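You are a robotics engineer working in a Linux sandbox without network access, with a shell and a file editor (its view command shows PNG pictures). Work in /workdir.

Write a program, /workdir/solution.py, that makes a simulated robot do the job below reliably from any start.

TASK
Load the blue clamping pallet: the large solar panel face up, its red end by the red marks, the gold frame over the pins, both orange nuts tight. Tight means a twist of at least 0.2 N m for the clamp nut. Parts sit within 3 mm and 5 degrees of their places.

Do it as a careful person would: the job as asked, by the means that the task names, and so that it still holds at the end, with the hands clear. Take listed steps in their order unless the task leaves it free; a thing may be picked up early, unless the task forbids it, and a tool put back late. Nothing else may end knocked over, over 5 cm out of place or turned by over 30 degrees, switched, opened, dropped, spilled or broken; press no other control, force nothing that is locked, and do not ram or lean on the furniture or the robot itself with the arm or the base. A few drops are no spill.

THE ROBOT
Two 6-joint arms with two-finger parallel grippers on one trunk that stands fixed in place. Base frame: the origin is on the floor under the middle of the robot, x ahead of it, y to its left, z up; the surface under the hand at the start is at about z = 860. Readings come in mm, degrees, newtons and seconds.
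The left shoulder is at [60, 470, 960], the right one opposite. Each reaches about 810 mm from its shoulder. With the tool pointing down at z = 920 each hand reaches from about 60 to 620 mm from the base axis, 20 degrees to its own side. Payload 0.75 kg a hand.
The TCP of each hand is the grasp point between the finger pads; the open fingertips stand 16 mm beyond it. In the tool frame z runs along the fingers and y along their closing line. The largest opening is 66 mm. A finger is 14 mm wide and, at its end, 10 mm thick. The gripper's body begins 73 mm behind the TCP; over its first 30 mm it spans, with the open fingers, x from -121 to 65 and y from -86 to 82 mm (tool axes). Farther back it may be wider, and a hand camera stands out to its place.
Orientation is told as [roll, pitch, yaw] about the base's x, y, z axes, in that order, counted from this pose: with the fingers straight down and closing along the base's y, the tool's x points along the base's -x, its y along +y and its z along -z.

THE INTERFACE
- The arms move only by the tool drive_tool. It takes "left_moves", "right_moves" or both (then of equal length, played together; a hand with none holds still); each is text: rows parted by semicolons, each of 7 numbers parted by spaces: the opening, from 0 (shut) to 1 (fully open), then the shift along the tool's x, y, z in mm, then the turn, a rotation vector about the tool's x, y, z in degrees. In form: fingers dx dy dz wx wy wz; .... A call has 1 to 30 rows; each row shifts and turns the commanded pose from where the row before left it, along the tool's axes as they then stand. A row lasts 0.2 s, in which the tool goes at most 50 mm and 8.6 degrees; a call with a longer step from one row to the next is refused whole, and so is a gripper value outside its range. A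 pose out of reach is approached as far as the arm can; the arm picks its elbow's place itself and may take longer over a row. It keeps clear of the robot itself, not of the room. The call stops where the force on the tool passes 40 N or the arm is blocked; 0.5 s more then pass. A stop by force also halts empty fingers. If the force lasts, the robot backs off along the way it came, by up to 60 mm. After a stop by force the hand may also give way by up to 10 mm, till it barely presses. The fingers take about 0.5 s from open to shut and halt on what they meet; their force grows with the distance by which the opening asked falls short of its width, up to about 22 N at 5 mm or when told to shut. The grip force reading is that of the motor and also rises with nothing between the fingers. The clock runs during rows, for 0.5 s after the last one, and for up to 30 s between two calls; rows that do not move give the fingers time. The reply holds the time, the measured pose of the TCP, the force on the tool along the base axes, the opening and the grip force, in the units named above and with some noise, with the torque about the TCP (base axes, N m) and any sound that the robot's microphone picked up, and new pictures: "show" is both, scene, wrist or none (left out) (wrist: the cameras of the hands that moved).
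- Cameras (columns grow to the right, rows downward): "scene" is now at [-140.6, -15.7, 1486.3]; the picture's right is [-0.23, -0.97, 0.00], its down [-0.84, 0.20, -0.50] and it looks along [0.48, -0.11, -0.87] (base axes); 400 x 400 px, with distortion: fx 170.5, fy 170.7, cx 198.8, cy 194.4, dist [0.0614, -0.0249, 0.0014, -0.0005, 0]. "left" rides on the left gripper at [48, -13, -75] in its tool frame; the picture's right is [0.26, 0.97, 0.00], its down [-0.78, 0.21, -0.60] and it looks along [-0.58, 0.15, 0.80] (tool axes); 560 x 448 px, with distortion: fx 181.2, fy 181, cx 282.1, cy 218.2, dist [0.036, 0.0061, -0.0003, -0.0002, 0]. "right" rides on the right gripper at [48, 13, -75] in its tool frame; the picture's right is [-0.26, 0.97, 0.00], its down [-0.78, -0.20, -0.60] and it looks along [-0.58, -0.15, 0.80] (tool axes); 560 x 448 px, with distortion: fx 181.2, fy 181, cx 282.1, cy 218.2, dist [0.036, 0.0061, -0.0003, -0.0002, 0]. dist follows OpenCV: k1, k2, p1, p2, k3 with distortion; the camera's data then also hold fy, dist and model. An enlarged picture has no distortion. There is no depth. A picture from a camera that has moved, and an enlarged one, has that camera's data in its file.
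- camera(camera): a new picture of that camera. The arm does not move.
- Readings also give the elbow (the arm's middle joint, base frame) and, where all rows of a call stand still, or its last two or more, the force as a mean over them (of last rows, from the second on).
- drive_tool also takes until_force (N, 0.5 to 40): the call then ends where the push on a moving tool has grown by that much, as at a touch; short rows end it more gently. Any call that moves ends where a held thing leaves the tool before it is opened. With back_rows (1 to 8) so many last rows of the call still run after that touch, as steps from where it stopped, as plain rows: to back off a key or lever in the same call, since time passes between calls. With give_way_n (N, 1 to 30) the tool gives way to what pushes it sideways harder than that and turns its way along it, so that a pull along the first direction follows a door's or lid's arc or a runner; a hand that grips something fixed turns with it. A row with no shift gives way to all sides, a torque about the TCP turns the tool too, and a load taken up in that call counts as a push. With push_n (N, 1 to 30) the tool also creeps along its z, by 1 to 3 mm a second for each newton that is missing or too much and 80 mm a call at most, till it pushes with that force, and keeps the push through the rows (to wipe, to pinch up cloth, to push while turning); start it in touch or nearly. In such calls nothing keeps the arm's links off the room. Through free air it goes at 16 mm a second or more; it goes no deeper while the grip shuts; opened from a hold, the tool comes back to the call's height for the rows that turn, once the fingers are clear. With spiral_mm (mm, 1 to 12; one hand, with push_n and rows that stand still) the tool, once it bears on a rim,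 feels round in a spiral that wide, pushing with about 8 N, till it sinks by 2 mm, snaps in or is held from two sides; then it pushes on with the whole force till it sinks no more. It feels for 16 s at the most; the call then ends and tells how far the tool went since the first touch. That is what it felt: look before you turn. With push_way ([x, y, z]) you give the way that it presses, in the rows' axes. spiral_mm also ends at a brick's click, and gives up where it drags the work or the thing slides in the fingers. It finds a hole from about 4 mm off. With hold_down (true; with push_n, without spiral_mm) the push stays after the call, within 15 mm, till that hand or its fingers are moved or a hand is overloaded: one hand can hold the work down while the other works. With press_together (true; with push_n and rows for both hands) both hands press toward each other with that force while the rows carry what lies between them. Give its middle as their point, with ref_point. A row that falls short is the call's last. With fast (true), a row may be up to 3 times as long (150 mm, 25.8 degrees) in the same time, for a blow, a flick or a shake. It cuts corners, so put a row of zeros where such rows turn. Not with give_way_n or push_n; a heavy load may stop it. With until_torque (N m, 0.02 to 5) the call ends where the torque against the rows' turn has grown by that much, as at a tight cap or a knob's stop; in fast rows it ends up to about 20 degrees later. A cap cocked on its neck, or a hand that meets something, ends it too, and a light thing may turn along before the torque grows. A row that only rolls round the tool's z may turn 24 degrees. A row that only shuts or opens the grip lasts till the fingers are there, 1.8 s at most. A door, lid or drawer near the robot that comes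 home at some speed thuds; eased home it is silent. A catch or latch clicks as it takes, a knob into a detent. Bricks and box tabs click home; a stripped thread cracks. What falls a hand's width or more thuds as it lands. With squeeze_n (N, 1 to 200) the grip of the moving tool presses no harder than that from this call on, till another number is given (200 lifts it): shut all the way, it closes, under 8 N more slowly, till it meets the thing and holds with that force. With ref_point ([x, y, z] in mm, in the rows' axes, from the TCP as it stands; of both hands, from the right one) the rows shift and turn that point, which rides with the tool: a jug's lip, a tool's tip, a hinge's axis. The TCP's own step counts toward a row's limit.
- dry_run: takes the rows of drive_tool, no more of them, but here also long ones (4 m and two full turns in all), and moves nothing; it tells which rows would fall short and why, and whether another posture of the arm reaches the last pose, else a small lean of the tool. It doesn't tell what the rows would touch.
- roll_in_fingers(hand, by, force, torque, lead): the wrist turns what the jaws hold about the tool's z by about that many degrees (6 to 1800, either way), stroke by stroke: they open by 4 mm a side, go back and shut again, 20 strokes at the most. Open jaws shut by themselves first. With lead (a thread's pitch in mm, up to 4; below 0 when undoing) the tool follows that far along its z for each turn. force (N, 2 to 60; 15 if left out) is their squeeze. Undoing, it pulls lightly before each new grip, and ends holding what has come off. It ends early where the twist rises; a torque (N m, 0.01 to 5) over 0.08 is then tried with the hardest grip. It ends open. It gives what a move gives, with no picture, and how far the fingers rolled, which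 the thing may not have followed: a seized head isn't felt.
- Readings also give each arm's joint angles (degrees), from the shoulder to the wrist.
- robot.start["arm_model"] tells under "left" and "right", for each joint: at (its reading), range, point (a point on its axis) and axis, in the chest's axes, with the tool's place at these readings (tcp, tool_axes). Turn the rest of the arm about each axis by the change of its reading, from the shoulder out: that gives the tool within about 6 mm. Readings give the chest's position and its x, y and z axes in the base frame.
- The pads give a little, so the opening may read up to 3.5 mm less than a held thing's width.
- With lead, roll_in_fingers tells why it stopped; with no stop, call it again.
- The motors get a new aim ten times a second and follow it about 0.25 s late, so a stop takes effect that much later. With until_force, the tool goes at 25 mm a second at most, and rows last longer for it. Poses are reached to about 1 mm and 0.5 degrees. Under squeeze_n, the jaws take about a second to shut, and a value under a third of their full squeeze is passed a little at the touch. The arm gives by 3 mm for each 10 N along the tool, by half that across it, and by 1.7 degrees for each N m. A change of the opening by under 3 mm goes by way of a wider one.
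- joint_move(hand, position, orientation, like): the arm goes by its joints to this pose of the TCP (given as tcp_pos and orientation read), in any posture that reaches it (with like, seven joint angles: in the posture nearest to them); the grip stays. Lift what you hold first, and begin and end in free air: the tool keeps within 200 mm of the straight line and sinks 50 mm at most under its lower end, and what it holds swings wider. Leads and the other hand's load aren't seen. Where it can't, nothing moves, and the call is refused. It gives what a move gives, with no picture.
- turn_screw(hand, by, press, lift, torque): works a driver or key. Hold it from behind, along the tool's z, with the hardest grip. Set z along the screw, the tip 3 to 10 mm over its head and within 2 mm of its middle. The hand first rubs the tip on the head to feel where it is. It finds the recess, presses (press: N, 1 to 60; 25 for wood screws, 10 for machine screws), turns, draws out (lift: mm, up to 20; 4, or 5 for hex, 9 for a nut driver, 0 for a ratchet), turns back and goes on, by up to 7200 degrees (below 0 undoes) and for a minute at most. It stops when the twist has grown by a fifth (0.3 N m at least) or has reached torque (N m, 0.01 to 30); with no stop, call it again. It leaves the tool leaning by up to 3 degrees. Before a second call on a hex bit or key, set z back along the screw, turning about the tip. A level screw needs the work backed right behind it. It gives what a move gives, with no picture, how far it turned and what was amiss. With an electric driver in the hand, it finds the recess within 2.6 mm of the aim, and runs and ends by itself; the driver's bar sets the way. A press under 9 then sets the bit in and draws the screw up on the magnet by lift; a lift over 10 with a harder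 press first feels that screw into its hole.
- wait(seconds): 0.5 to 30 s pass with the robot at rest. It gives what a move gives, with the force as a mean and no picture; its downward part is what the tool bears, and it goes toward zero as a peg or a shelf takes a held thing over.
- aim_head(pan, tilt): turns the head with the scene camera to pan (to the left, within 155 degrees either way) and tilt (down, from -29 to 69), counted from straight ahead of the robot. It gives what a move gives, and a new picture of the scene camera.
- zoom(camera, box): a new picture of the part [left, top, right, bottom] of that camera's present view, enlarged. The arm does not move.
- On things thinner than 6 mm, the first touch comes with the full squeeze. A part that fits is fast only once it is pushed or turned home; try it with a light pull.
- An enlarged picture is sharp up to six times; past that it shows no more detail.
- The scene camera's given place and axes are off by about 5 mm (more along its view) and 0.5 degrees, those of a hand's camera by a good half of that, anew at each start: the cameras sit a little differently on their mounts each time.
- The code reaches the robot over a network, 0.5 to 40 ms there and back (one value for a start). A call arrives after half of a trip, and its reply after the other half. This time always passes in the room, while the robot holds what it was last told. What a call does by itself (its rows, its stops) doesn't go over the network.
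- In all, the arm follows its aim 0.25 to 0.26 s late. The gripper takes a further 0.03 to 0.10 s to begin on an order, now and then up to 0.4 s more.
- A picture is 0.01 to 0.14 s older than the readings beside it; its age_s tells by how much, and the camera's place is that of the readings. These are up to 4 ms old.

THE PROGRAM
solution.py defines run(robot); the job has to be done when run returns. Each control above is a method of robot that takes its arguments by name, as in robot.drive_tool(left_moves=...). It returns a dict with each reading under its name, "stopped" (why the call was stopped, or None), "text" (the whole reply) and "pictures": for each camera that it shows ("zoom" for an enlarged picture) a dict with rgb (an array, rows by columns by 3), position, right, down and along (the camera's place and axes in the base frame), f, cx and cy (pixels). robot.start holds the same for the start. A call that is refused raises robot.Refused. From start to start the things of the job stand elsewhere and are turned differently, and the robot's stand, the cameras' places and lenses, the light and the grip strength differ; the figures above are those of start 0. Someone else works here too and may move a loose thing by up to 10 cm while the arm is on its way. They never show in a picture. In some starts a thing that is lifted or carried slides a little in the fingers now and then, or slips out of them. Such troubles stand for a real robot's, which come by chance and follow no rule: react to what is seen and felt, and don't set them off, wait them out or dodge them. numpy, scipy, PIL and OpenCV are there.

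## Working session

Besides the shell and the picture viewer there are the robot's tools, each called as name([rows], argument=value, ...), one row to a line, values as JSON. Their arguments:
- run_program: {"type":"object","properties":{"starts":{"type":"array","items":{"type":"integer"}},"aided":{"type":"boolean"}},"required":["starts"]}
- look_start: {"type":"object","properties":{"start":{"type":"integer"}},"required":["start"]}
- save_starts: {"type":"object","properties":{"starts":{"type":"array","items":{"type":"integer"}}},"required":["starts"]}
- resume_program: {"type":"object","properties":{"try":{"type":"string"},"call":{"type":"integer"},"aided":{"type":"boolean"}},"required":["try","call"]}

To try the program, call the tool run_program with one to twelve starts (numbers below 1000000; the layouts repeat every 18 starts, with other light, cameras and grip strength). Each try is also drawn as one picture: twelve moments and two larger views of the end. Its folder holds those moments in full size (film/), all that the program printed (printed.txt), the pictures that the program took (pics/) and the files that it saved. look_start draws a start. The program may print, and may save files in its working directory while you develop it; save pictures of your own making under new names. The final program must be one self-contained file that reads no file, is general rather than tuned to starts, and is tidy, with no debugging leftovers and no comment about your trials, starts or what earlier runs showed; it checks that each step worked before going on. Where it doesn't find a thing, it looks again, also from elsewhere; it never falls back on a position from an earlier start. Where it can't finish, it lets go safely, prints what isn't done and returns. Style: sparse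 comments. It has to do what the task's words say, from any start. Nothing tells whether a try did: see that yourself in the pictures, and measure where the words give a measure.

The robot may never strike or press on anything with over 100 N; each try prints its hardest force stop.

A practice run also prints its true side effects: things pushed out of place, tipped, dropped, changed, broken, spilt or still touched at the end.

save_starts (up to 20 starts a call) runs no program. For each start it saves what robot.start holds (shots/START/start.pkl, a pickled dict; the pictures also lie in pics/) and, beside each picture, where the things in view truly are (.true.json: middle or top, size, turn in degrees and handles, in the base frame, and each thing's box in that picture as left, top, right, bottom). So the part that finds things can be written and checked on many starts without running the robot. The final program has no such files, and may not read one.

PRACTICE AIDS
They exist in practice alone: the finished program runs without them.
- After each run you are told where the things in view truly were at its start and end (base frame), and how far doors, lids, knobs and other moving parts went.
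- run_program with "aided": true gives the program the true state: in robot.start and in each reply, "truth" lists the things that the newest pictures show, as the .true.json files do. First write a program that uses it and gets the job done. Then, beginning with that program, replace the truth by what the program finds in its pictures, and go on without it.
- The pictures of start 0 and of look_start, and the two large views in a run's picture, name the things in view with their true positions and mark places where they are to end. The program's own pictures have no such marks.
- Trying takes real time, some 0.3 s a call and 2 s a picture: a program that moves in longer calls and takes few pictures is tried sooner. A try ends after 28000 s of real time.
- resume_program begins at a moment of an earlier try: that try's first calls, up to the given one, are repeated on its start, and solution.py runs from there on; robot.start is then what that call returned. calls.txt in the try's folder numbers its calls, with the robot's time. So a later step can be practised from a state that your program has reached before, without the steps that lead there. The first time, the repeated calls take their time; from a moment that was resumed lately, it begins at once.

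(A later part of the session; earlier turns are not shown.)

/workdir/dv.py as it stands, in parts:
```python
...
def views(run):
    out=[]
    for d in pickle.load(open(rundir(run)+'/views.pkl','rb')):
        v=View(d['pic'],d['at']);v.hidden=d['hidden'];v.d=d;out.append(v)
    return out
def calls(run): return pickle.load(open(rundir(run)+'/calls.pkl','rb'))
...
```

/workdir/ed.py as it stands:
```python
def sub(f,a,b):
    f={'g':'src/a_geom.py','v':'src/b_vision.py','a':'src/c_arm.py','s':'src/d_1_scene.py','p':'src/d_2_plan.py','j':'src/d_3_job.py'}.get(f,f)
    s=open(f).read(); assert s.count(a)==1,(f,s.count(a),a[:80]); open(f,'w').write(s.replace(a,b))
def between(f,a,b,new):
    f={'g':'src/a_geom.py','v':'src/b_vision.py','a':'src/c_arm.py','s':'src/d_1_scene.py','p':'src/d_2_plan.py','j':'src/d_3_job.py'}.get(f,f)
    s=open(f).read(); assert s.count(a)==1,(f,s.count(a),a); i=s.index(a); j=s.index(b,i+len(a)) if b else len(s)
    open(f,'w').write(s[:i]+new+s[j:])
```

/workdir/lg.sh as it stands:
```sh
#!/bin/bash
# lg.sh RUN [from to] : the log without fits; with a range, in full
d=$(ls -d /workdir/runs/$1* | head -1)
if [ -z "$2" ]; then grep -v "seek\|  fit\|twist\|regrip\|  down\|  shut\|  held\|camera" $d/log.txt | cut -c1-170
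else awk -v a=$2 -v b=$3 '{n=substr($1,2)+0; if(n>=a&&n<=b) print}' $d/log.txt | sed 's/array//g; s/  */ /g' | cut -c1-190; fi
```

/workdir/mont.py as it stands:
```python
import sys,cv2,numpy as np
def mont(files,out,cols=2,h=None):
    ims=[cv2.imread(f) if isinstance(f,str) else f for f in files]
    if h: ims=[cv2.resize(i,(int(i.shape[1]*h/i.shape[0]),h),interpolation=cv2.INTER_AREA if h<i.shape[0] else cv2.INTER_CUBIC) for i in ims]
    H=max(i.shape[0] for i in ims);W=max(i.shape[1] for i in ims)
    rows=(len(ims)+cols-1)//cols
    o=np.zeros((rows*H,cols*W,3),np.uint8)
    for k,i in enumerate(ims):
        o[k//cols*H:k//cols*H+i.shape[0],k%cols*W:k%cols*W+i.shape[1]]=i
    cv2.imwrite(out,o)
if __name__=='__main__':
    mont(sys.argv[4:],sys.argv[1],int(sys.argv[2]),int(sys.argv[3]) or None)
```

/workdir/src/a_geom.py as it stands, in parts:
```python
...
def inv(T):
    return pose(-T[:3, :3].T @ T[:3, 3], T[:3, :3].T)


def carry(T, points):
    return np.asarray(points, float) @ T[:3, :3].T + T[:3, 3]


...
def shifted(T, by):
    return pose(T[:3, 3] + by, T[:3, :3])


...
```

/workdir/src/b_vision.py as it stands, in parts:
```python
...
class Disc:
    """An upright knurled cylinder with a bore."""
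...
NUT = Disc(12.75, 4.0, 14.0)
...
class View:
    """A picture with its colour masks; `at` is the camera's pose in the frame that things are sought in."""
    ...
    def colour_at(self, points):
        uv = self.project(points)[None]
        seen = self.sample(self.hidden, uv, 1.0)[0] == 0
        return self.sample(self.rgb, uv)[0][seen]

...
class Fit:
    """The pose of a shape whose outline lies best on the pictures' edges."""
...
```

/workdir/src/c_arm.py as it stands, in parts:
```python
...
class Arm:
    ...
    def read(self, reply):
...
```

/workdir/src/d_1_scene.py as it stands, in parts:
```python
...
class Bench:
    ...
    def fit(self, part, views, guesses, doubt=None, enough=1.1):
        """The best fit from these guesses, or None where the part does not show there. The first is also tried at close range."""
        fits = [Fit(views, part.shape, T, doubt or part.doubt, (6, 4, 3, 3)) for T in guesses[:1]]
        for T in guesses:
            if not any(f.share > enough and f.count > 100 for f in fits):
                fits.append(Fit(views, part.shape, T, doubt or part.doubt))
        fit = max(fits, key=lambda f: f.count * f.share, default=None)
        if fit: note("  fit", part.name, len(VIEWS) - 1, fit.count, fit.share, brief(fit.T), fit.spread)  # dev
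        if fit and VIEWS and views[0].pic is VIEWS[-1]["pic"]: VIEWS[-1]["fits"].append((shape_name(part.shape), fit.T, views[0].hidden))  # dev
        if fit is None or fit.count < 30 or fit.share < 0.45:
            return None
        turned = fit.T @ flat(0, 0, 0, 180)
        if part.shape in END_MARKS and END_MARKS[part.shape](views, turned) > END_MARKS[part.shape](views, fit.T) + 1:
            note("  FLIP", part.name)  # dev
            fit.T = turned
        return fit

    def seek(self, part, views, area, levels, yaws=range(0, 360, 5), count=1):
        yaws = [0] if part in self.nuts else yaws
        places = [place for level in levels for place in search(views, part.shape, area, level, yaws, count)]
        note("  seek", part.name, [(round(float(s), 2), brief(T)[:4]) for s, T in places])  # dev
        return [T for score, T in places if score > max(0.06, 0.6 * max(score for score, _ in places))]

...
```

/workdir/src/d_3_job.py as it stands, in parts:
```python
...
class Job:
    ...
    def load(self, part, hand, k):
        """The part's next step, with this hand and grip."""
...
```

View /workdir/tmp/a.png

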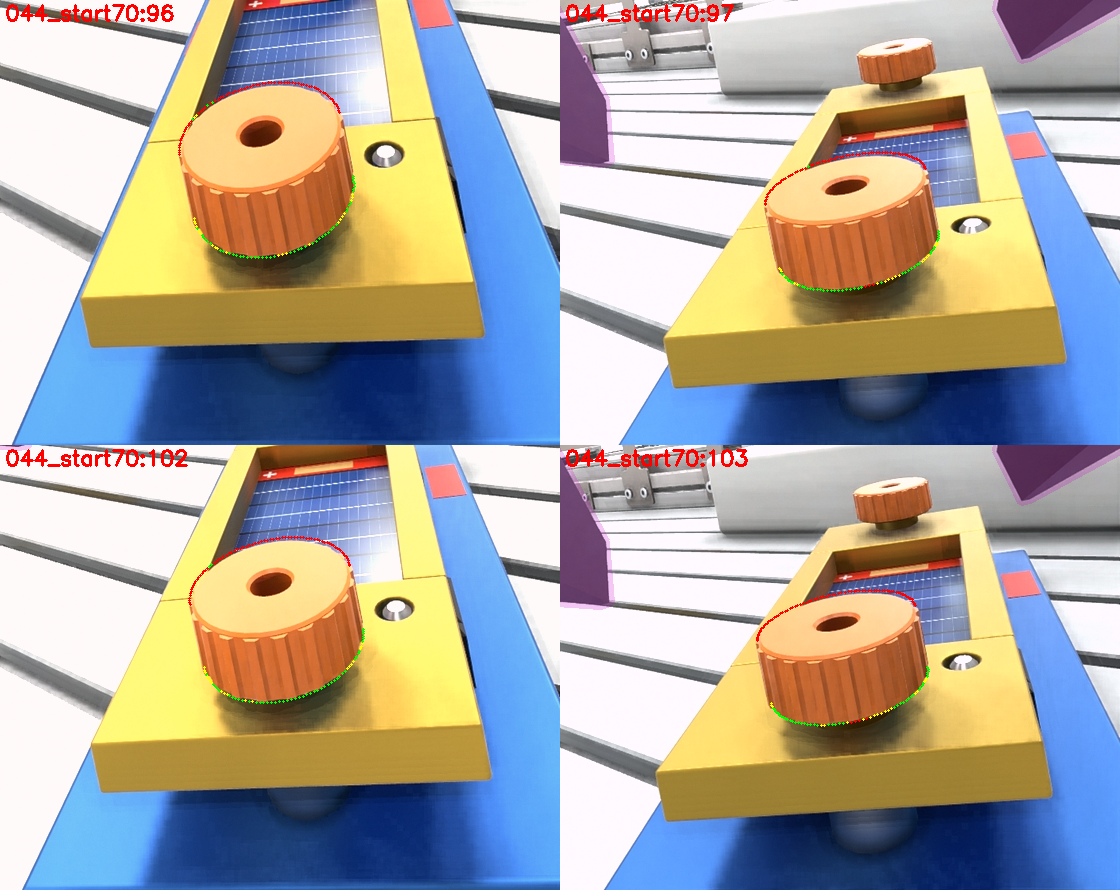

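```bash
cd /workdir && cat tmp/bn.py dv.py; for s in 63 66 70 71 73 80 81 84; do echo == $s; grep -n "TROUBLE\|BRACE\|stopped" runs/044_start$s/log.txt | cut -c1-150; done
```

```text
exec(open('/workdir/dv.py').read())
import re
def note(*a): pass
np.set_printoptions(precision=1,suppress=True,linewidth=200)
b=Bench(None);rng=np.random.default_rng(0);nut=b.nuts[0]
for d in sorted(glob.glob('runs/043*')):
    L=open(d+'/log.txt').read().split('\n');D=pickle.load(open(d+'/views.pkl','rb'));out=[]
    for i,l in enumerate(L):
        if 'BRACE' in l:
            for k in [int(m) for m in re.findall(r'fit pallet (\d+)','\n'.join(L[i-3:i]))]:
                dd=D[k];v=View(dd['pic'],dd['at']);n,T,h=dd['fits'][-1];v.hidden=h
                N=min((T@flat(x,0,FRAME_TOP) for x in (STUD_X,-STUD_X)),key=lambda N:np.linalg.norm(N[:3,3]-v.at[:3,3]));N=flat(*N[:3,3]);res=[]
                for t in range(3):
                    G=shifted(N,rng.normal(size=3)*(6,6,2));f=b.fit(nut,[v],[G]+b.seek(nut,[v],around(G,20),[G[2,3]]))
                    res.append((f.T[:3,3]-N[:3,3]) if f else np.full(3,99.))
                res=np.array(res);out.append('%s±%.1f/%.2f'%(np.median(res,0),np.ptp(res,axis=0).max(),f.share if f else 0))
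    print(d[9:],' '.join(out))
import pickle,json,sys,time,glob
for _f in ['a_geom','b_vision','c_arm','dev_note']+sorted(f.split('/')[-1][:-3] for f in glob.glob('/workdir/src/d_*.py')):
    exec(compile(open(f'/workdir/src/{_f}.py').read(),_f,'exec'))
from mont import mont
def draw(view,items,scale=1):
    im=np.clip(view.rgb[...,::-1],0,255).astype(np.uint8).copy()
    im[view.hidden>0]=(im[view.hidden>0]*.8+np.array([40,0,40])).astype(np.uint8)
    if scale!=1: im=cv2.resize(im,None,fx=scale,fy=scale,interpolation=cv2.INTER_CUBIC)
    for shape,T,*hid in items:
        v=copy.copy(view)
        if hid: v.hidden=hid[0]
        p,uv,n,off=match_edges(v,shape,T,3)
        for q,o in zip(view.project(carry(T,p)),off):
            cv2.circle(im,tuple(int(round(v)) for v in (q+.5)*scale-.5),1,(0,255,0) if abs(o)<1.2 else (0,255,255) if np.isfinite(o) else (0,0,255),-1)
    return im
def rundir(run):
    g=glob.glob(f'/workdir/runs/{run}') or sorted(glob.glob(f'/workdir/runs/{run}*'));return g[0]
def views(run):
    out=[]
    for d in pickle.load(open(rundir(run)+'/views.pkl','rb')):
        v=View(d['pic'],d['at']);v.hidden=d['hidden'];v.d=d;out.append(v)
    return out
def calls(run): return pickle.load(open(rundir(run)+'/calls.pkl','rb'))
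def up(im): return im[::-1,::-1].copy()
def oneview(run,k):
    d=pickle.load(open(rundir(run)+'/views.pkl','rb'))[k];v=View(d['pic'],d['at']);v.hidden=d['hidden'];v.d=d;return v
== 63
296:#532   BRACE right 23.8 [-0.17 -1.26 -0.55 -0.52  0.09  0.01] [-1.3 -3.1  0. ]
351:#630 TROUBLE the nut is not where it was
368:#650 TROUBLE the nut is not where it was
385:#680   BRACE right 24.0 [-0.52  1.71  2.44  0.28 -0.31  0.45] [-6.9 -4.2  0.5]
== 66
267:#476   BRACE right 0.1 [74.38 84.08  4.82  0.44 -0.47  0.1 ] [3.8 4.5 0.8]
268:#476 TROUBLE the nut is not held
285:#504 TROUBLE the right arm does not follow
302:#524 TROUBLE the nut is not where it was
319:#555 TROUBLE the right arm does not follow
332:#571 TROUBLE the right arm does not follow
345:#587 TROUBLE the right arm does not follow
358:#603 TROUBLE the right arm does not follow
375:#632   BRACE right 0.4 [86.05 99.38  2.17  0.1  -0.13  0.07] [ 8.4  9.2 -2.3]
376:#632 TROUBLE the nut is not held
393:#657 TROUBLE the right arm does not follow
410:#700   BRACE right 0.0 [ 84.5  100.03  -2.42  -0.25  -0.17  -0.22] [10.3 11.1  0.9]
411:#700 TROUBLE the nut is not held
428:#732   BRACE right 23.7 [ 0.98 -0.61 -0.73 -0.31 -0.08  0.14] [ 2.4  3.8 -0.4]
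487:#854   BRACE right 23.8 [-0.05  0.86  0.22  0.12  0.21  0.02] [-0.7 -6.4  0.8]
495:#872 TROUBLE the left arm does not follow
512:#903   BRACE right 23.9 [ 1.46  1.03  2.78  0.72 -0.19 -0.21] [-1.2 -4.9  0. ]
520:#931 stopped left stopped in row 2 (left hand): the force on the tool passed its limit at 40 N (the readings are from after the stop) (hand on the
521:#931 TROUBLE the left arm was stopped: stopped in row 2 (left hand): the force on the tool passed its limit at 40 N (the readings are from after t
522:Not done: nut. Last trouble: the left arm was stopped: stopped in row 2 (left hand): the force on the tool passed its limit at 40 N (the readings 
== 70
67:#77 TROUBLE the frame is not where it was
290:#491 TROUBLE the nut is not where it was
307:#513 TROUBLE the nut is not where it was
324:#544   BRACE right 23.6 [ 0.68  1.09  3.13  0.38 -0.5   0.14] [0.5 1.5 0.1]
375:#638 TROUBLE the nut is not where it was
390:#655 TROUBLE the nut is not where it was
405:#672 TROUBLE the nut is not where it was
420:#689 TROUBLE the nut is not where it was
435:#706 TROUBLE the nut is not where it was
450:#723 TROUBLE the nut is not where it was
465:#740 TROUBLE the nut is not where it was
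480:#757 TROUBLE the nut is not where it was
495:#774 TROUBLE the nut is not where it was
== 71
285:#512   BRACE right 0.1 [70.53 79.33  5.28  0.31 -0.56 -0.41] [11.  12.9  0.3]
286:#512 TROUBLE the nut is not held
303:#542   BRACE right 23.5 [-0.33 -0.17  1.87  0.1   0.05  0.31] [-0.2 -0.5  0. ]
360:#648   BRACE left 23.8 [-1.47 -0.44  0.13 -0.03 -0.13 -0.5 ] [-1.1 -0.8 -0.1]
== 73
344:#546 TROUBLE the nut is not where it was
361:#588   BRACE right 0.0 [101.15 118.31  -3.88  -0.01   0.72   0.06] [-1.5 -1.4 -4. ]
362:#588 TROUBLE the nut is not held
379:#628   BRACE right 0.0 [100.02 118.96  -3.49  -0.29   0.56  -0.58] [15.4 16.9 -1.3]
380:#628 TROUBLE the nut is not held
397:#689 TROUBLE the nut is not where it was
414:#720   BRACE right 24.1 [-0.    1.23  1.31  0.53  0.3   0.04] [-4.2 -2.6 -0.3]
470:#828   BRACE left 24.0 [-0.34  0.81  0.68  0.16  0.08 -0.16] [ 3.3 -1.   0.9]
== 80
205:#340 TROUBLE the nut is not where it was
324:#565 TROUBLE the nut is not where it was
341:#622 TROUBLE the nut is not where it was
358:#658   BRACE right 23.6 [ 0.39  0.13  0.96  0.12  0.01 -0.03] [ 0.5  3.8 -0.9]
415:#772   BRACE right 24.2 [-1.13  0.15  0.24 -0.03  0.25  0.13] [-1.2 -3.1 -0.3]
423:#795 TROUBLE the left arm does not follow
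440:#829   BRACE right 23.4 [ 0.06  0.46 -1.05  0.27 -0.18  0.02] [-0.4 -0.3  0.5]
448:#841 TROUBLE the nut is not where it was
465:#884   BRACE right 23.5 [-0.31  0.31  1.66  0.07 -0.07  0.09] [ 3.4  2.6 -0.1]
== 81
62:#83 stopped left stopped in row 5 (left hand): the held thing left the tool; the commanded pose is now the measured one [ 386.57 -111.67  925.06] [
63:#83 TROUBLE the left arm was stopped: stopped in row 5 (left hand): the held thing left the tool; the commanded pose is now the measured one
138:#200 TROUBLE the frame is not held
139:#201 stopped left stopped in row 2 (left hand): the held thing left the tool; the commanded pose is now the measured one [473.72 249.87 926.01] [-
368:#580   BRACE right 23.8 [-0.06  0.09  1.87 -0.24  0.13  0.13] [ 3.8  4.8 -0.7]
423:#679 TROUBLE the nut is not where it was
440:#712   BRACE right 0.0 [98.8  84.16  1.01  0.42 -0.25  0.2 ] [-10.7  -8.3  -1.9]
441:#712 TROUBLE the nut is not held
458:#742   BRACE right 23.8 [-0.01  1.49  1.89 -0.08 -0.03  0.42] [4.2 2.4 3. ]
== 84
267:#447 TROUBLE the nut is not where it was
284:#471 TROUBLE the nut is not where it was
301:#496 TROUBLE the nut is not where it was
318:#524 TROUBLE the nut is not where it was
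335:#552 TROUBLE the nut is not where it was
352:#585   BRACE right 23.7 [ 1.13 -0.08  0.61  0.04 -0.16 -0.4 ] [0.7 2.9 2. ]
414:#715   BRACE right 24.0 [-0.34 -1.18  0.69 -0.4   0.03 -0.21] [1.  5.4 1.1]
419:#734 TROUBLE the left arm does not follow
436:#778   BRACE right 23.9 [ 0.39 -0.3   2.55  0.21 -0.22 -0.5 ] [ 2.9  7.5 -0.2]
444:#794 TROUBLE the left arm does not follow
445:#795 stopped left stopped in row 11 (left hand): the arm was blocked (hand on the other arm); the commanded pose is now the measured one [354.09 1
462:#829   BRACE right 24.1 [ 0.28  0.42  1.39  0.12  0.03 -0.  ] [-2.3 -7.3  0. ]
466:#832 TROUBLE the nut is not where it was
483:#866   BRACE right 24.2 [ 0.87 -0.42  0.84  0.03 -0.04 -0.16] [-8.5 -7.4  0.5]
```

```bash
cd /workdir && ./lg.sh 044_start66 440 504; ./lg.sh 044_start84 716 735;  ./lg.sh 044_start66 855 931
```

```text
#443 fit pallet 87 302 0.88 [ 402.25 94.26 0.55 -134.53 -0.57 0.2 ] [0.11 0.13 0.2 0.22 0.22 0.07]
#444 seek nut [(0.77, ([445.02, 136.13, 30.08, 0. ]))]
#444 fit nut 88 124 0.86 [444.23 138.76 29.42 -0. 0.25 -0.55] [0.11 0.13 0.28 0.2 0.2 0.2 ]
#444 nut at -61.29 -1.0 28.6 [ 402.25 94.26 0.55 -134.53 -0.57 0.2 ] ('true', [393.0, 105.0, 878.0], -134.0) (896.0, -154.0) (896.0, -102.0)
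#448 seek pallet [(0.68, ([ 401.25, 103.26, 0.55, -134.53]))]
#448 fit pallet 89 520 0.87 [ 400.43 103.69 -0.24 -135.02 0.11 -0.6 ] [0.22 0.07 0.21 0.19 0.14 0.07]
#449 fit pallet 90 559 0.9 [ 401.97 101.95 0.97 -135.26 0.11 -0.64] [0.17 0.05 0.15 0.14 0.11 0.05]
#449 USE right [ 0. -0. -0. -1.83 -0.13 1.86] [0.31 0.45 0.85 0.16 0.45 0.4 ] [ 402.07 101.25 0.42 -135.3 0.11 -0.5 ]
#451 seek nut [(0.78, ([354.48, 55.81, 29.38, 0. ]))]
#451 fit nut 91 138 0.96 [ 357.36 58.75 29.16 -135.3 0.13 -0.48] [0.27 0.07 0.17 0.19 0.19 0.2 ]
#458 seek nut [(0.64, ([353.36, 54.75, 29.16, 0. ]))]
#458 fit nut 92 140 0.97 [357.38 57.39 28.94 0. 0.24 0.36] [0.24 0.19 0.12 0.18 0.17 0.2 ]
#476 BRACE right 0.1 [74.38 84.08 4.82 0.44 -0.47 0.1 ] [3.8 4.5 0.8]
#476 TROUBLE the nut is not held
#485 seek pallet [(0.42, ([ 404., 106., 0., -135.])), (0.0, ([ 236., 576., 0., -150.])), (0.0, ([ 280., 580., 0., -155.]))]
#485 fit pallet 92 986 0.85 [ 405.24 106.61 1.55 -134.4 -1.13 0.12] [0.74 0.48 0.92 0.25 0.28 0.2 ]
#485 seek board [(0.85, ([ 374., -124., 0., -85.])), (0.43, ([ 262., -306., 0., -15.])), (0.36, ([ 380., -174., 0., -85.]))]
#485 fit board 92 240 0.53 [ 371.39 -125.95 0.01 -83.59 -0.1 0.09] [0.52 0.76 1. 0.48 0.44 0.33]
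#487 seek pallet [(0.35, ([ 402.24, 91.61, 1.55, -134.4 ]))]
#487 fit pallet 93 501 0.99 [ 401.74 90.28 1.84 -135.22 -0.35 0.52] [0.18 0.28 0.27 0.23 0.47 0.33]
#488 fit pallet 94 507 1.0 [ 399.02 96.35 1.95 -134.96 -0.19 0.31] [0.13 0.19 0.2 0.17 0.33 0.22]
#488 USE left [ 0.02 0.12 -0.17 -2.15 -2.43 0.24] [0.32 0.31 0.48 0.13 0.25 0.41] [ 397.94 97.64 0.99 -134.94 -0.12 0.21]
#491 seek pallet [(0.71, ([ 400.94, 100.64, 0.99, -134.94]))]
#491 fit pallet 95 559 0.81 [ 401.22 101.46 -0.41 -135.17 0.19 -0.4 ] [0.22 0.07 0.2 0.18 0.14 0.07]
#492 fit pallet 96 573 0.86 [ 402.46 100.73 0.07 -135.38 0.23 -0.47] [0.17 0.05 0.16 0.13 0.11 0.05]
#492 USE right [ 0. -0.02 -0.02 -1.94 -0.04 1.91] [0.32 0.45 0.85 0.15 0.44 0.4 ] [ 402.64 100.35 0.01 -135.41 0.2 -0.41]
#494 seek nut [(0.78, ([355.02, 55.03, 29.1 , 0. ]))]
#494 fit nut 97 138 0.96 [ 358.07 57.86 29.33 -135.41 0.19 -0.38] [0.27 0.07 0.16 0.19 0.18 0.2 ]
#503 seek nut [(0.65, ([354.07, 53.86, 29.33, 0. ]))]
#503 fit nut 98 138 0.96 [357.83 56.83 29.2 0. 0.11 0.34] [0.24 0.19 0.12 0.18 0.17 0.2 ]
#504 TROUBLE the right arm does not follow
#716 TAKE nut left 6 [ 0. 0. 5. 0. 0. 60.]
#718 seek nut [(0.8, ([325.13, 152.79, 28.21, 0. ]))]
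#718 fit nut 139 115 1.0 [325.1 152.47 29.79 119.85 -0.61 0.43] [0.1 0.25 0.47 0.2 0.2 0.2 ]
#719 fit nut 140 116 1.0 [324.86 152.75 29.92 119.85 -0.61 0.43] [0.1 0.25 0.46 0.2 0.2 0.2 ]
#734 TROUBLE the left arm does not follow
#855 TAKE nut left 33 [ 0. 0. 5. 0. 0. -30.]
#857 seek nut [(0.91, ([357.89, 169.78, 29.42, 0. ]))]
#857 fit nut 163 137 0.95 [357.06 171.78 28.29 112.43 0.2 0.5 ] [0.15 0.09 0.35 0.2 0.2 0.2 ]
#858 fit nut 164 142 0.99 [356.26 173.45 29.17 112.43 0.2 0.51] [0.16 0.09 0.36 0.2 0.2 0.2 ]
#861 fit nut 165 139 0.97 [356.27 173.82 28.92 112.43 0.21 0.51] [0.17 0.08 0.33 0.2 0.2 0.2 ]
#868 seek nut [(0.37, ([362.27, 167.82, 28.92, 0. ]))]
#868 fit nut 166 127 0.88 [363.86 161.33 29.78 -0. 0.39 -0.39] [0.11 0.09 0.33 0.2 0.2 0.2 ]
#872 TROUBLE the left arm does not follow
#884 seek pallet [(0.17, ([390., 120., 0., 115.])), (0.0, ([ 236., 576., 0., -150.])), (0.0, ([ 280., 580., 0., -155.]))]
#884 fit pallet 166 728 0.94 [392.64 118.44 1.07 112.67 -0.97 -0.35] [0.43 0.84 0.95 0.28 0.48 0.42]
#884 seek board [(0.85, ([ 374., -124., 0., -85.])), (0.45, ([ 262., -298., 0., -20.])), (0.35, ([ 380., -174., 0., -85.]))]
#884 fit board 166 244 0.54 [ 371.39 -125.94 0.01 -83.6 -0.11 0.1 ] [0.52 0.76 1. 0.48 0.44 0.33]
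#886 seek pallet [(0.59, ([383.64, 109.44, 1.07, 112.67]))]
#886 fit pallet 167 374 0.78 [383.72 108.18 -1.36 111.44 0.08 0.66] [0.18 0.11 0.31 0.3 0.24 0.1 ]
#887 fit pallet 168 423 0.87 [384.86 110.98 0.9 111.67 0.18 0.74] [0.12 0.07 0.21 0.2 0.17 0.06]
#887 USE left [ 0.02 0.09 -0.29 -2.08 -1.83 0.31] [0.37 0.23 0.35 0.12 0.19 0.45] [384.57 111.63 0.44 111.62 0.2 0.65]
#890 seek pallet [(0.43, ([387.57, 112.63, 0.44, 111.62]))]
#890 fit pallet 169 556 0.98 [388.73 113.27 -0.15 112.13 -0.01 -0.46] [0.25 0.3 0.3 0.19 0.24 0.17]
#891 fit pallet 170 569 0.96 [389.4 111.06 0.86 111.88 0.05 -0.41] [0.17 0.21 0.21 0.14 0.18 0.13]
#891 USE right [ 0. 0.11 -0.1 -2.09 0.09 1.93] [0.36 0.44 0.82 0.12 0.41 0.43] [389.37 110.77 0.39 111.88 0.06 -0.34]
#893 seek nut [(0.79, ([414.28, 47.63, 29.28, 0. ]))]
#893 fit nut 171 133 0.92 [411.85 55.84 27.7 0. -0.35 0.07] [0.1 0.3 0.18 0.19 0.19 0.2 ]
#899 seek nut [(0.74, ([409.85, 55.84, 27.7 , 0. ]))]
#899 fit nut 172 137 0.95 [413.2 55.54 27.68 0. -0.37 0.01] [0.31 0.08 0.12 0.17 0.18 0.2 ]
#903 BRACE right 23.9 [ 1.46 1.03 2.78 0.72 -0.19 -0.21] [-1.2 -4.9 0. ]
#904 TAKE nut left 9 [ 0. 0. 5. 0. 0. 90.]
#906 seek nut [(0.89, ([365.05, 168.04, 29.12, 0. ]))]
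#906 fit nut 173 143 0.99 [363.03 166.15 30.56 -0. 0.53 -0.42] [0.23 0.18 0.49 0.2 0.2 0.2 ]
#916 fit nut 174 143 0.99 [366.83 162.04 29.32 -0. 0.53 -0.42] [0.08 0.16 0.4 0.2 0.2 0.2 ]
#922 fit nut 175 141 0.98 [367.2 161.91 29.09 -0. 0.53 -0.42] [0.07 0.16 0.32 0.2 0.2 0.2 ]
#929 seek nut [(0.4, ([373.2 , 155.91, 29.09, 0. ]))]
#929 fit nut 176 111 0.77 [376.59 150.68 29.99 -0. 0.53 -0.43] [0.09 0.08 0.28 0.2 0.2 0.2 ]
#931 stopped left stopped in row 2 (left hand): the force on the tool passed its limit at 40 N (the readings are from after the stop) (hand on the other arm); the commanded pose is now the m
#931 TROUBLE the left arm was stopped: stopped in row 2 (left hand): the force on the tool passed its limit at 40 N (the readings are from after the stop) (hand on the other arm); the comman
```

```bash
cd /workdir && python3 - <<'E'
from ed import *
sub('s',"        yaws = [0] if part in self.nuts else yaws\n","        yaws = [np.median(yaws)] if part in self.nuts else yaws\n")
E
cat > tmp/nc.py <<'E'
exec(open('/workdir/dv.py').read())
import re
def note(*a): pass
np.set_printoptions(precision=2,suppress=True,linewidth=200)
# colour on top of nuts in all nut fits: lowest u
for d in sorted(glob.glob('runs/044*')):
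    D=pickle.load(open(d+'/views.pkl','rb'));rows=[]
    for k,dd in enumerate(D):
        for n,T,h in dd['fits']:
            if n=='NUT':
                v=View(dd['pic'],dd['at']);v.hidden=h
                P=carry(T,NUT.ring[::6]*9.5+(0,0,14))
                c=v.colour_at(P)
                if len(c)>10:
                    r,g,b=np.log(c+12).T;u=r-g;w=g-b
                    i=np.argsort(u)[len(u)//5];rows.append((u[i],w[i],*c[i],k,np.degrees(np.arccos(-dd['tool'][2,2]))))
    rows=np.array(sorted(rows))
    print(d[9:],len(rows),'median u',np.median(rows[:,0]).round(2),rows[:3].round(2).tolist())
E
python3 tmp/nc.py
```

```text
start63 50 median u 0.54 [[0.24, 0.36, 252.77, 197.23, 133.25, 123.0, 52.15], [0.31, 0.21, 252.94, 182.54, 145.28, 102.0, 51.7], [0.36, 0.39, 254.31, 173.97, 113.75, 101.0, 51.5]]
start66 65 median u 0.52 [[0.33, 0.19, 221.55, 156.7, 128.11, 127.0, 50.8], [0.33, 0.19, 229.04, 161.64, 131.31, 128.0, 50.8], [0.37, 0.28, 224.72, 151.11, 111.49, 140.0, 51.96]]
start67 53 median u 0.53 [[-0.0, 0.01, 228.55, 228.63, 226.06, 61.0, 0.24], [0.41, 0.6, 249.71, 162.25, 83.96, 64.0, 0.38], [0.41, 0.52, 247.75, 160.86, 91.01, 112.0, 51.8]]
start68 59 median u 0.57 [[0.32, 0.24, 240.33, 171.0, 131.93, 116.0, 52.29], [0.32, 0.36, 248.8, 176.47, 119.42, 142.0, 52.45], [0.38, 0.45, 241.79, 160.84, 98.61, 115.0, 51.88]]
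start70 52 median u 0.53 [[0.1, 0.26, 258.98, 233.53, 178.07, 97.0, 51.85], [0.11, 0.39, 263.47, 235.03, 154.55, 102.0, 51.64], [0.12, 0.23, 258.98, 227.62, 178.39, 109.0, 51.84]]
start71 48 median u 0.54 [[0.43, 0.65, 260.78, 165.76, 81.19, 99.0, 51.71], [0.43, 0.46, 260.19, 164.53, 99.65, 106.0, 51.73], [0.46, 0.49, 259.9, 160.26, 93.52, 100.0, 51.67]]
start73 52 median u 0.54 [[0.45, 0.52, 259.45, 161.27, 91.17, 132.0, 0.54], [0.47, 0.39, 203.81, 122.71, 79.23, 152.0, 0.37], [0.48, 0.5, 238.15, 143.51, 82.55, 119.0, 51.62]]
start76 50 median u 0.52 [[0.43, 0.33, 241.05, 152.86, 106.1, 121.0, 52.2], [0.46, 0.58, 242.8, 148.09, 77.67, 103.0, 51.67], [0.48, 0.37, 217.25, 129.75, 86.05, 124.0, 0.21]]
start80 69 median u 0.54 [[-0.57, -0.59, 14.04, 34.08, 70.84, 150.0, 6.05], [-0.01, -0.0, 95.22, 95.82, 96.29, 68.0, 0.41], [0.37, 0.24, 260.17, 175.85, 136.29, 136.0, 52.13]]
start81 49 median u 0.54 [[0.37, 0.49, 246.37, 165.69, 96.88, 150.0, 52.18], [0.41, 0.59, 247.06, 160.69, 84.09, 149.0, 52.06], [0.42, 0.51, 247.15, 158.23, 90.67, 122.0, 51.11]]
start84 68 median u 0.55 [[0.0, 0.02, 46.22, 46.04, 44.66, 157.0, 1.7], [0.4, 0.31, 230.46, 151.13, 107.35, 122.0, 52.15], [0.43, 0.4, 247.35, 157.44, 102.05, 109.0, 50.72]]
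start85 47 median u 0.54 [[0.34, 0.37, 261.69, 182.22, 122.52, 110.0, 52.12], [0.35, 0.41, 261.39, 181.4, 116.4, 109.0, 51.8], [0.42, 0.26, 228.1, 145.91, 109.81, 47.0, 0.39]]
```

```bash
cd /workdir && cat > tmp/nn.py <<'E'
exec(open('/workdir/dv.py').read())
def note(*a): pass
np.set_printoptions(precision=1,suppress=True,linewidth=200)
class Near(Disc):
    def outline(self,eye):
        o=Disc.outline(self,eye);k=o[0][:,2]<10
        return tuple(a[k] for a in o)
N=Near(12.75,4,14);rng=np.random.default_rng(0);allr=[]
for d in sorted(glob.glob('runs/044*')):
    D=pickle.load(open(d+'/views.pkl','rb'));rows=[]
    for k,dd in enumerate(D):
        if np.degrees(np.arccos(-dd['tool'][2,2]))<45: continue
        for n,T,h in dd['fits']:
            if n=='NUT':
                v=View(dd['pic'],dd['at']);v.hidden=h
                F=Fit([v],NUT,T,(15,15,4,.2,.2,.2))
                if F.share<.85: continue
                G=shifted(F.T,rng.normal(size=3)*(3,3,2))
                f=Fit([v],N,G,(15,15,4,.2,.2,.2))
                rows.append(np.r_[carry(inv(dd['tool']),f.T[:3,3])-carry(inv(dd['tool']),F.T[:3,3]),f.T[2,3]-F.T[2,3],np.linalg.norm(F.T[:3,3]-v.at[:3,3])])
    rows=np.array(rows);allr.append(rows)
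    if len(rows): print(d[9:],len(rows),rows.mean(0),rows.std(0))
E
python3 tmp/nn.py
```

```text
start63 1 [  0.4   0.2  -1.9   0.9 110. ] [0. 0. 0. 0. 0.]
start66 17 [  0.3   0.4  -1.7   0.8 114.5] [1.3 1.  2.  1.4 6.7]
start67 4 [  0.1   0.1  -1.9   1.1 118.6] [0.2 0.2 1.3 0.8 8.3]
start68 5 [  0.   -0.1  -2.6   1.6 120.4] [0.1 0.3 2.  1.2 9.7]
start71 1 [  0.2  -0.1  -1.1   0.5 105.1] [0. 0. 0. 0. 0.]
start73 5 [  0.1   0.1  -1.4   0.8 113.4] [0.3 0.4 2.2 1.2 6.8]
start80 4 [ -0.   -0.2   0.2  -0.1 115.2] [0.3 0.3 1.3 0.6 4.7]
start81 4 [ -0.   -0.3  -0.5   0.3 123.3] [0.1 0.1 0.8 0.4 5.3]
start84 14 [  0.2  -0.1   0.1  -0.2 116.8] [1.  0.2 0.8 1.1 5.5]
start85 2 [ -0.2  -0.4   2.2  -1.3 116.2] [0.2 0.1 0.2 0.2 7.2]/workdir/tmp/nn.py:12: RuntimeWarning: invalid value encountered in arccos
  if np.degrees(np.arccos(-dd['tool'][2,2]))<45: continue
```

```bash
cd /workdir && python3 - <<'E'
from ed import *
sub('s',"fit.count < 30 or fit.share < 0.45:","fit.count < 30 or fit.share < (0.35 if part in self.nuts else 0.45):")
E
./lg.sh 044_start68 | head -60; python3 - <<'E'
import pickle,glob,numpy as np
for run in ('044_start68','044_start76'):
    c=pickle.load(open(glob.glob('/workdir/runs/%s*/calls.pkl'%run)[0],'rb'));last=None
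    for i,(n,k,r) in enumerate(c):
        for x in r.get('truth',[]):
            if 'board' in x['name']:
                p=np.r_[x['centre'],x['yaw']]
                if last is None or np.abs(p-last).max()>1.5: print(run,i,n,r.get('clock'),p);last=p
E
```

```text
#10 front 233.0
#16 USE right [ 0.01 -0.55  0.47  2.53  0.85 -0.7 ] [0.31 0.45 0.81 0.18 0.44 0.48] [379.23  43.22  -0.5  105.47  -0.48  -0.32]
#20 TAKE panel right 167 [  0.     0.     2.39   0.   -20.     0.  ]
#47   stands 0.0
#50   off [-3.24 -0.95 34.89  0.98  2.71 -1.71] [-13.5 -17.3  -3.6]
#62   off [-0.64  0.09 12.9  -0.02  2.63 -0.06] [ -8.8 -10.5  -0.8]
#64   off [-1.13  0.61  6.98  0.29 -0.14  0.04] [13.9 18.9 -0.3]
#71   off [ 0.26 -0.08  0.79 -0.06 -0.09 -0.19] [ 9.3 10.3  9.7]
#75   SEATED panel [ 0.46 -0.3   0.76 -0.05 -0.07 -0.11]
#82 USE left [0.01 0.17 0.03 2.9  0.19 0.97] [0.31 0.44 0.7  0.18 0.38 0.49] [395.82  42.23  -0.32 105.64   0.05   0.32]
#82 TAKE frame left 19 [  0.    0.    1.5   0.    0.  180. ]
#106 stopped left stopped in row 13 (left hand): the held thing left the tool; the commanded pose is now the measured one [377.08 134.83 919.83] [ 10.3 -11.5  -0.3]
#106 TROUBLE the left arm was stopped: stopped in row 13 (left hand): the held thing left the tool; the commanded pose is now the measured one
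#117 USE left [ 0.01  0.32 -0.23  2.82  0.33  1.02] [0.32 0.37 0.57 0.14 0.24 0.48] [396.47  41.59   0.06 105.63   0.13   0.03]
#120 PLAN frame [1232.71   83.99]
#120 SHIFT frame left 1 [377.24 140.76 176.21] [348.   176.84 196.21]
#120 TAKE frame left 1 [-55.    0.    1.5   0.    0.    0. ]
#145 LAY [ 348.    176.84    0.76 -163.42   -0.      0.  ]
#158 TAKE frame left 19 [  0.    0.    1.5   0.    0.  180. ]
#182 TROUBLE the frame is not where it was
#182 LAY [ 348.    176.84    0.   -163.14   -0.      0.  ]
#183 stopped left stopped in row 2 (left hand): the held thing left the tool; the commanded pose is now the measured one [345.87 176.93 927.52] [ 1.3 -1.   1.5]
#194 USE left [ 0.01  0.37 -0.3   2.74  0.33  1.09] [0.33 0.36 0.55 0.13 0.22 0.48] [395.32  40.74   0.28 105.48   0.32   0.09]
#197 TAKE frame left 19 [  0.    0.    1.5   0.    0.  180. ]
#222   off [ 0.17 -0.42 28.9  -0.15 -0.79  0.42] [-13.4  16.8  -5.9]
#224   off [ 0.26  0.66 20.24  0.38 -0.49 -0.36] [ 11.8 -16.5   1. ]
#225   off [ 0.29  0.63 20.46  0.39 -0.45 -0.36] [ 11.8 -16.5   1. ]
#236   off [ 0.06 -0.27  0.89 -0.14 -0.01 -0.06] [ 1.4 -1.7 10.7]
#240   SEATED frame [-0.41 -0.35  1.01 -0.79 -0.14 -0.05]
#240 PLAN nut [   7.37 1455.6 ]
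#240 SHIFT pallet left 15 [394.65  42.89 105.54] [368.    86.84  60.54]
#240 TAKE pallet left 15 [ 35.   0.  12.   0.   0. 180.]
#264 TAKE nut left 21 [   0.    0.    5.   -0.   -0. -150.]
#293   off [-1.25  0.56 17.95  0.58  0.33 -0.05] [-4.7  5.3 -0.1]
#297   off [ 0.03 -0.67 10.98 -0.14  0.09  0.25] [10.  -9.   1.2]
#305   off [-0.56  0.63  4.6  -0.01  0.11  0.1 ] [ 5.6 -4.3  3.7]
#311   off [ 0.72  0.32 -1.66  0.16 -0.04  0.05] [ 0.7 -0.7  9.9]
#319   nut at 61.34 0.36 34.45 [370.16  83.93   0.24  59.82  -0.43   0.21] ('true', [367.0, 77.0, 878.0], 60.0) (901.0, 170.0)
#329   nut at 61.6 0.84 32.42 [371.22  83.15   0.22  59.48  -0.46   0.13] ('true', [368.0, 76.0, 878.0], 60.0) (900.0, -152.0)
#340   nut at 61.77 1.27 31.85 [371.89  82.52   0.49  59.21  -0.57   0.29] ('true', [368.0, 76.0, 878.0], 59.0) (899.0, -109.0)
#345    run 2.35 0.01
#351   nut at 61.39 0.71 30.96 [372.12  82.6    0.06  59.08  -0.5    0.3 ] ('true', [368.0, 76.0, 878.0], 59.0) (898.0, -68.0)
#363    run 2.23 0.01
#364    run 2.12 0.02
#365    run 2.01 0.06
#366    run 1.9 0.05
#367    run 1.79 0.05
#368    run 1.68 0.02
#369    run 1.57 0.0
#370    run 1.46 0.04
#376   nut at 62.21 0.47 30.35 [371.52  82.75   0.14  58.62  -0.47   0.32] ('true', [369.0, 76.0, 878.0], 59.0) (897.0, -28.0)
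#381    run 1.35 0.02
#382    run 1.23 0.02
#383    run 1.12 0.0
#384    run 1.01 0.02
#385    run 0.9 0.05
#386    run 0.79 0.06
#387    run 0.68 0.06
#388    run 0.57 0.03
#394   nut at 61.44 0.69 29.39 [372.26  82.34  -0.02  58.71  -0.48   0.25] ('true', [368.0, 75.0, 878.0], 59.0) (897.0, 14.0)
044_start68 0 start 0.0 [ 325. -190.  867.  -83.]
044_start68 44 drive_tool 45.9 [ 330. -191.  867.  -82.]
044_start68 829 drive_tool 875.4 [ 324. -197.  867.  -80.]
044_start68 830 drive_tool 876.1 [ 319. -202.  867.  -77.]
044_start68 831 drive_tool 876.9 [ 314. -206.  867.  -74.]
044_start68 832 drive_tool 877.6 [ 309. -208.  867.  -70.]
044_start68 845 drive_tool 889.1 [ 307. -209.  867.  -68.]
044_start68 846 drive_tool 889.9 [ 298. -213.  867.  -64.]
044_start68 847 drive_tool 890.6 [ 288. -216.  867.  -59.]
044_start68 848 drive_tool 891.3 [ 281. -219.  867.  -55.]
044_start68 849 drive_tool 892.0 [ 274. -221.  867.  -50.]
044_start68 850 drive_tool 892.8 [ 269. -224.  867.  -46.]
044_start68 851 drive_tool 893.6 [ 266. -226.  867.  -44.]
044_start68 852 drive_tool 894.3 [ 265. -226.  867.  -42.]
044_start68 984 drive_tool 1000.4 [ 263. -227.  867.  -41.]Traceback (most recent call last):
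  File "<stdin>", line 7, in <module>
KeyError: 'yaw'
```

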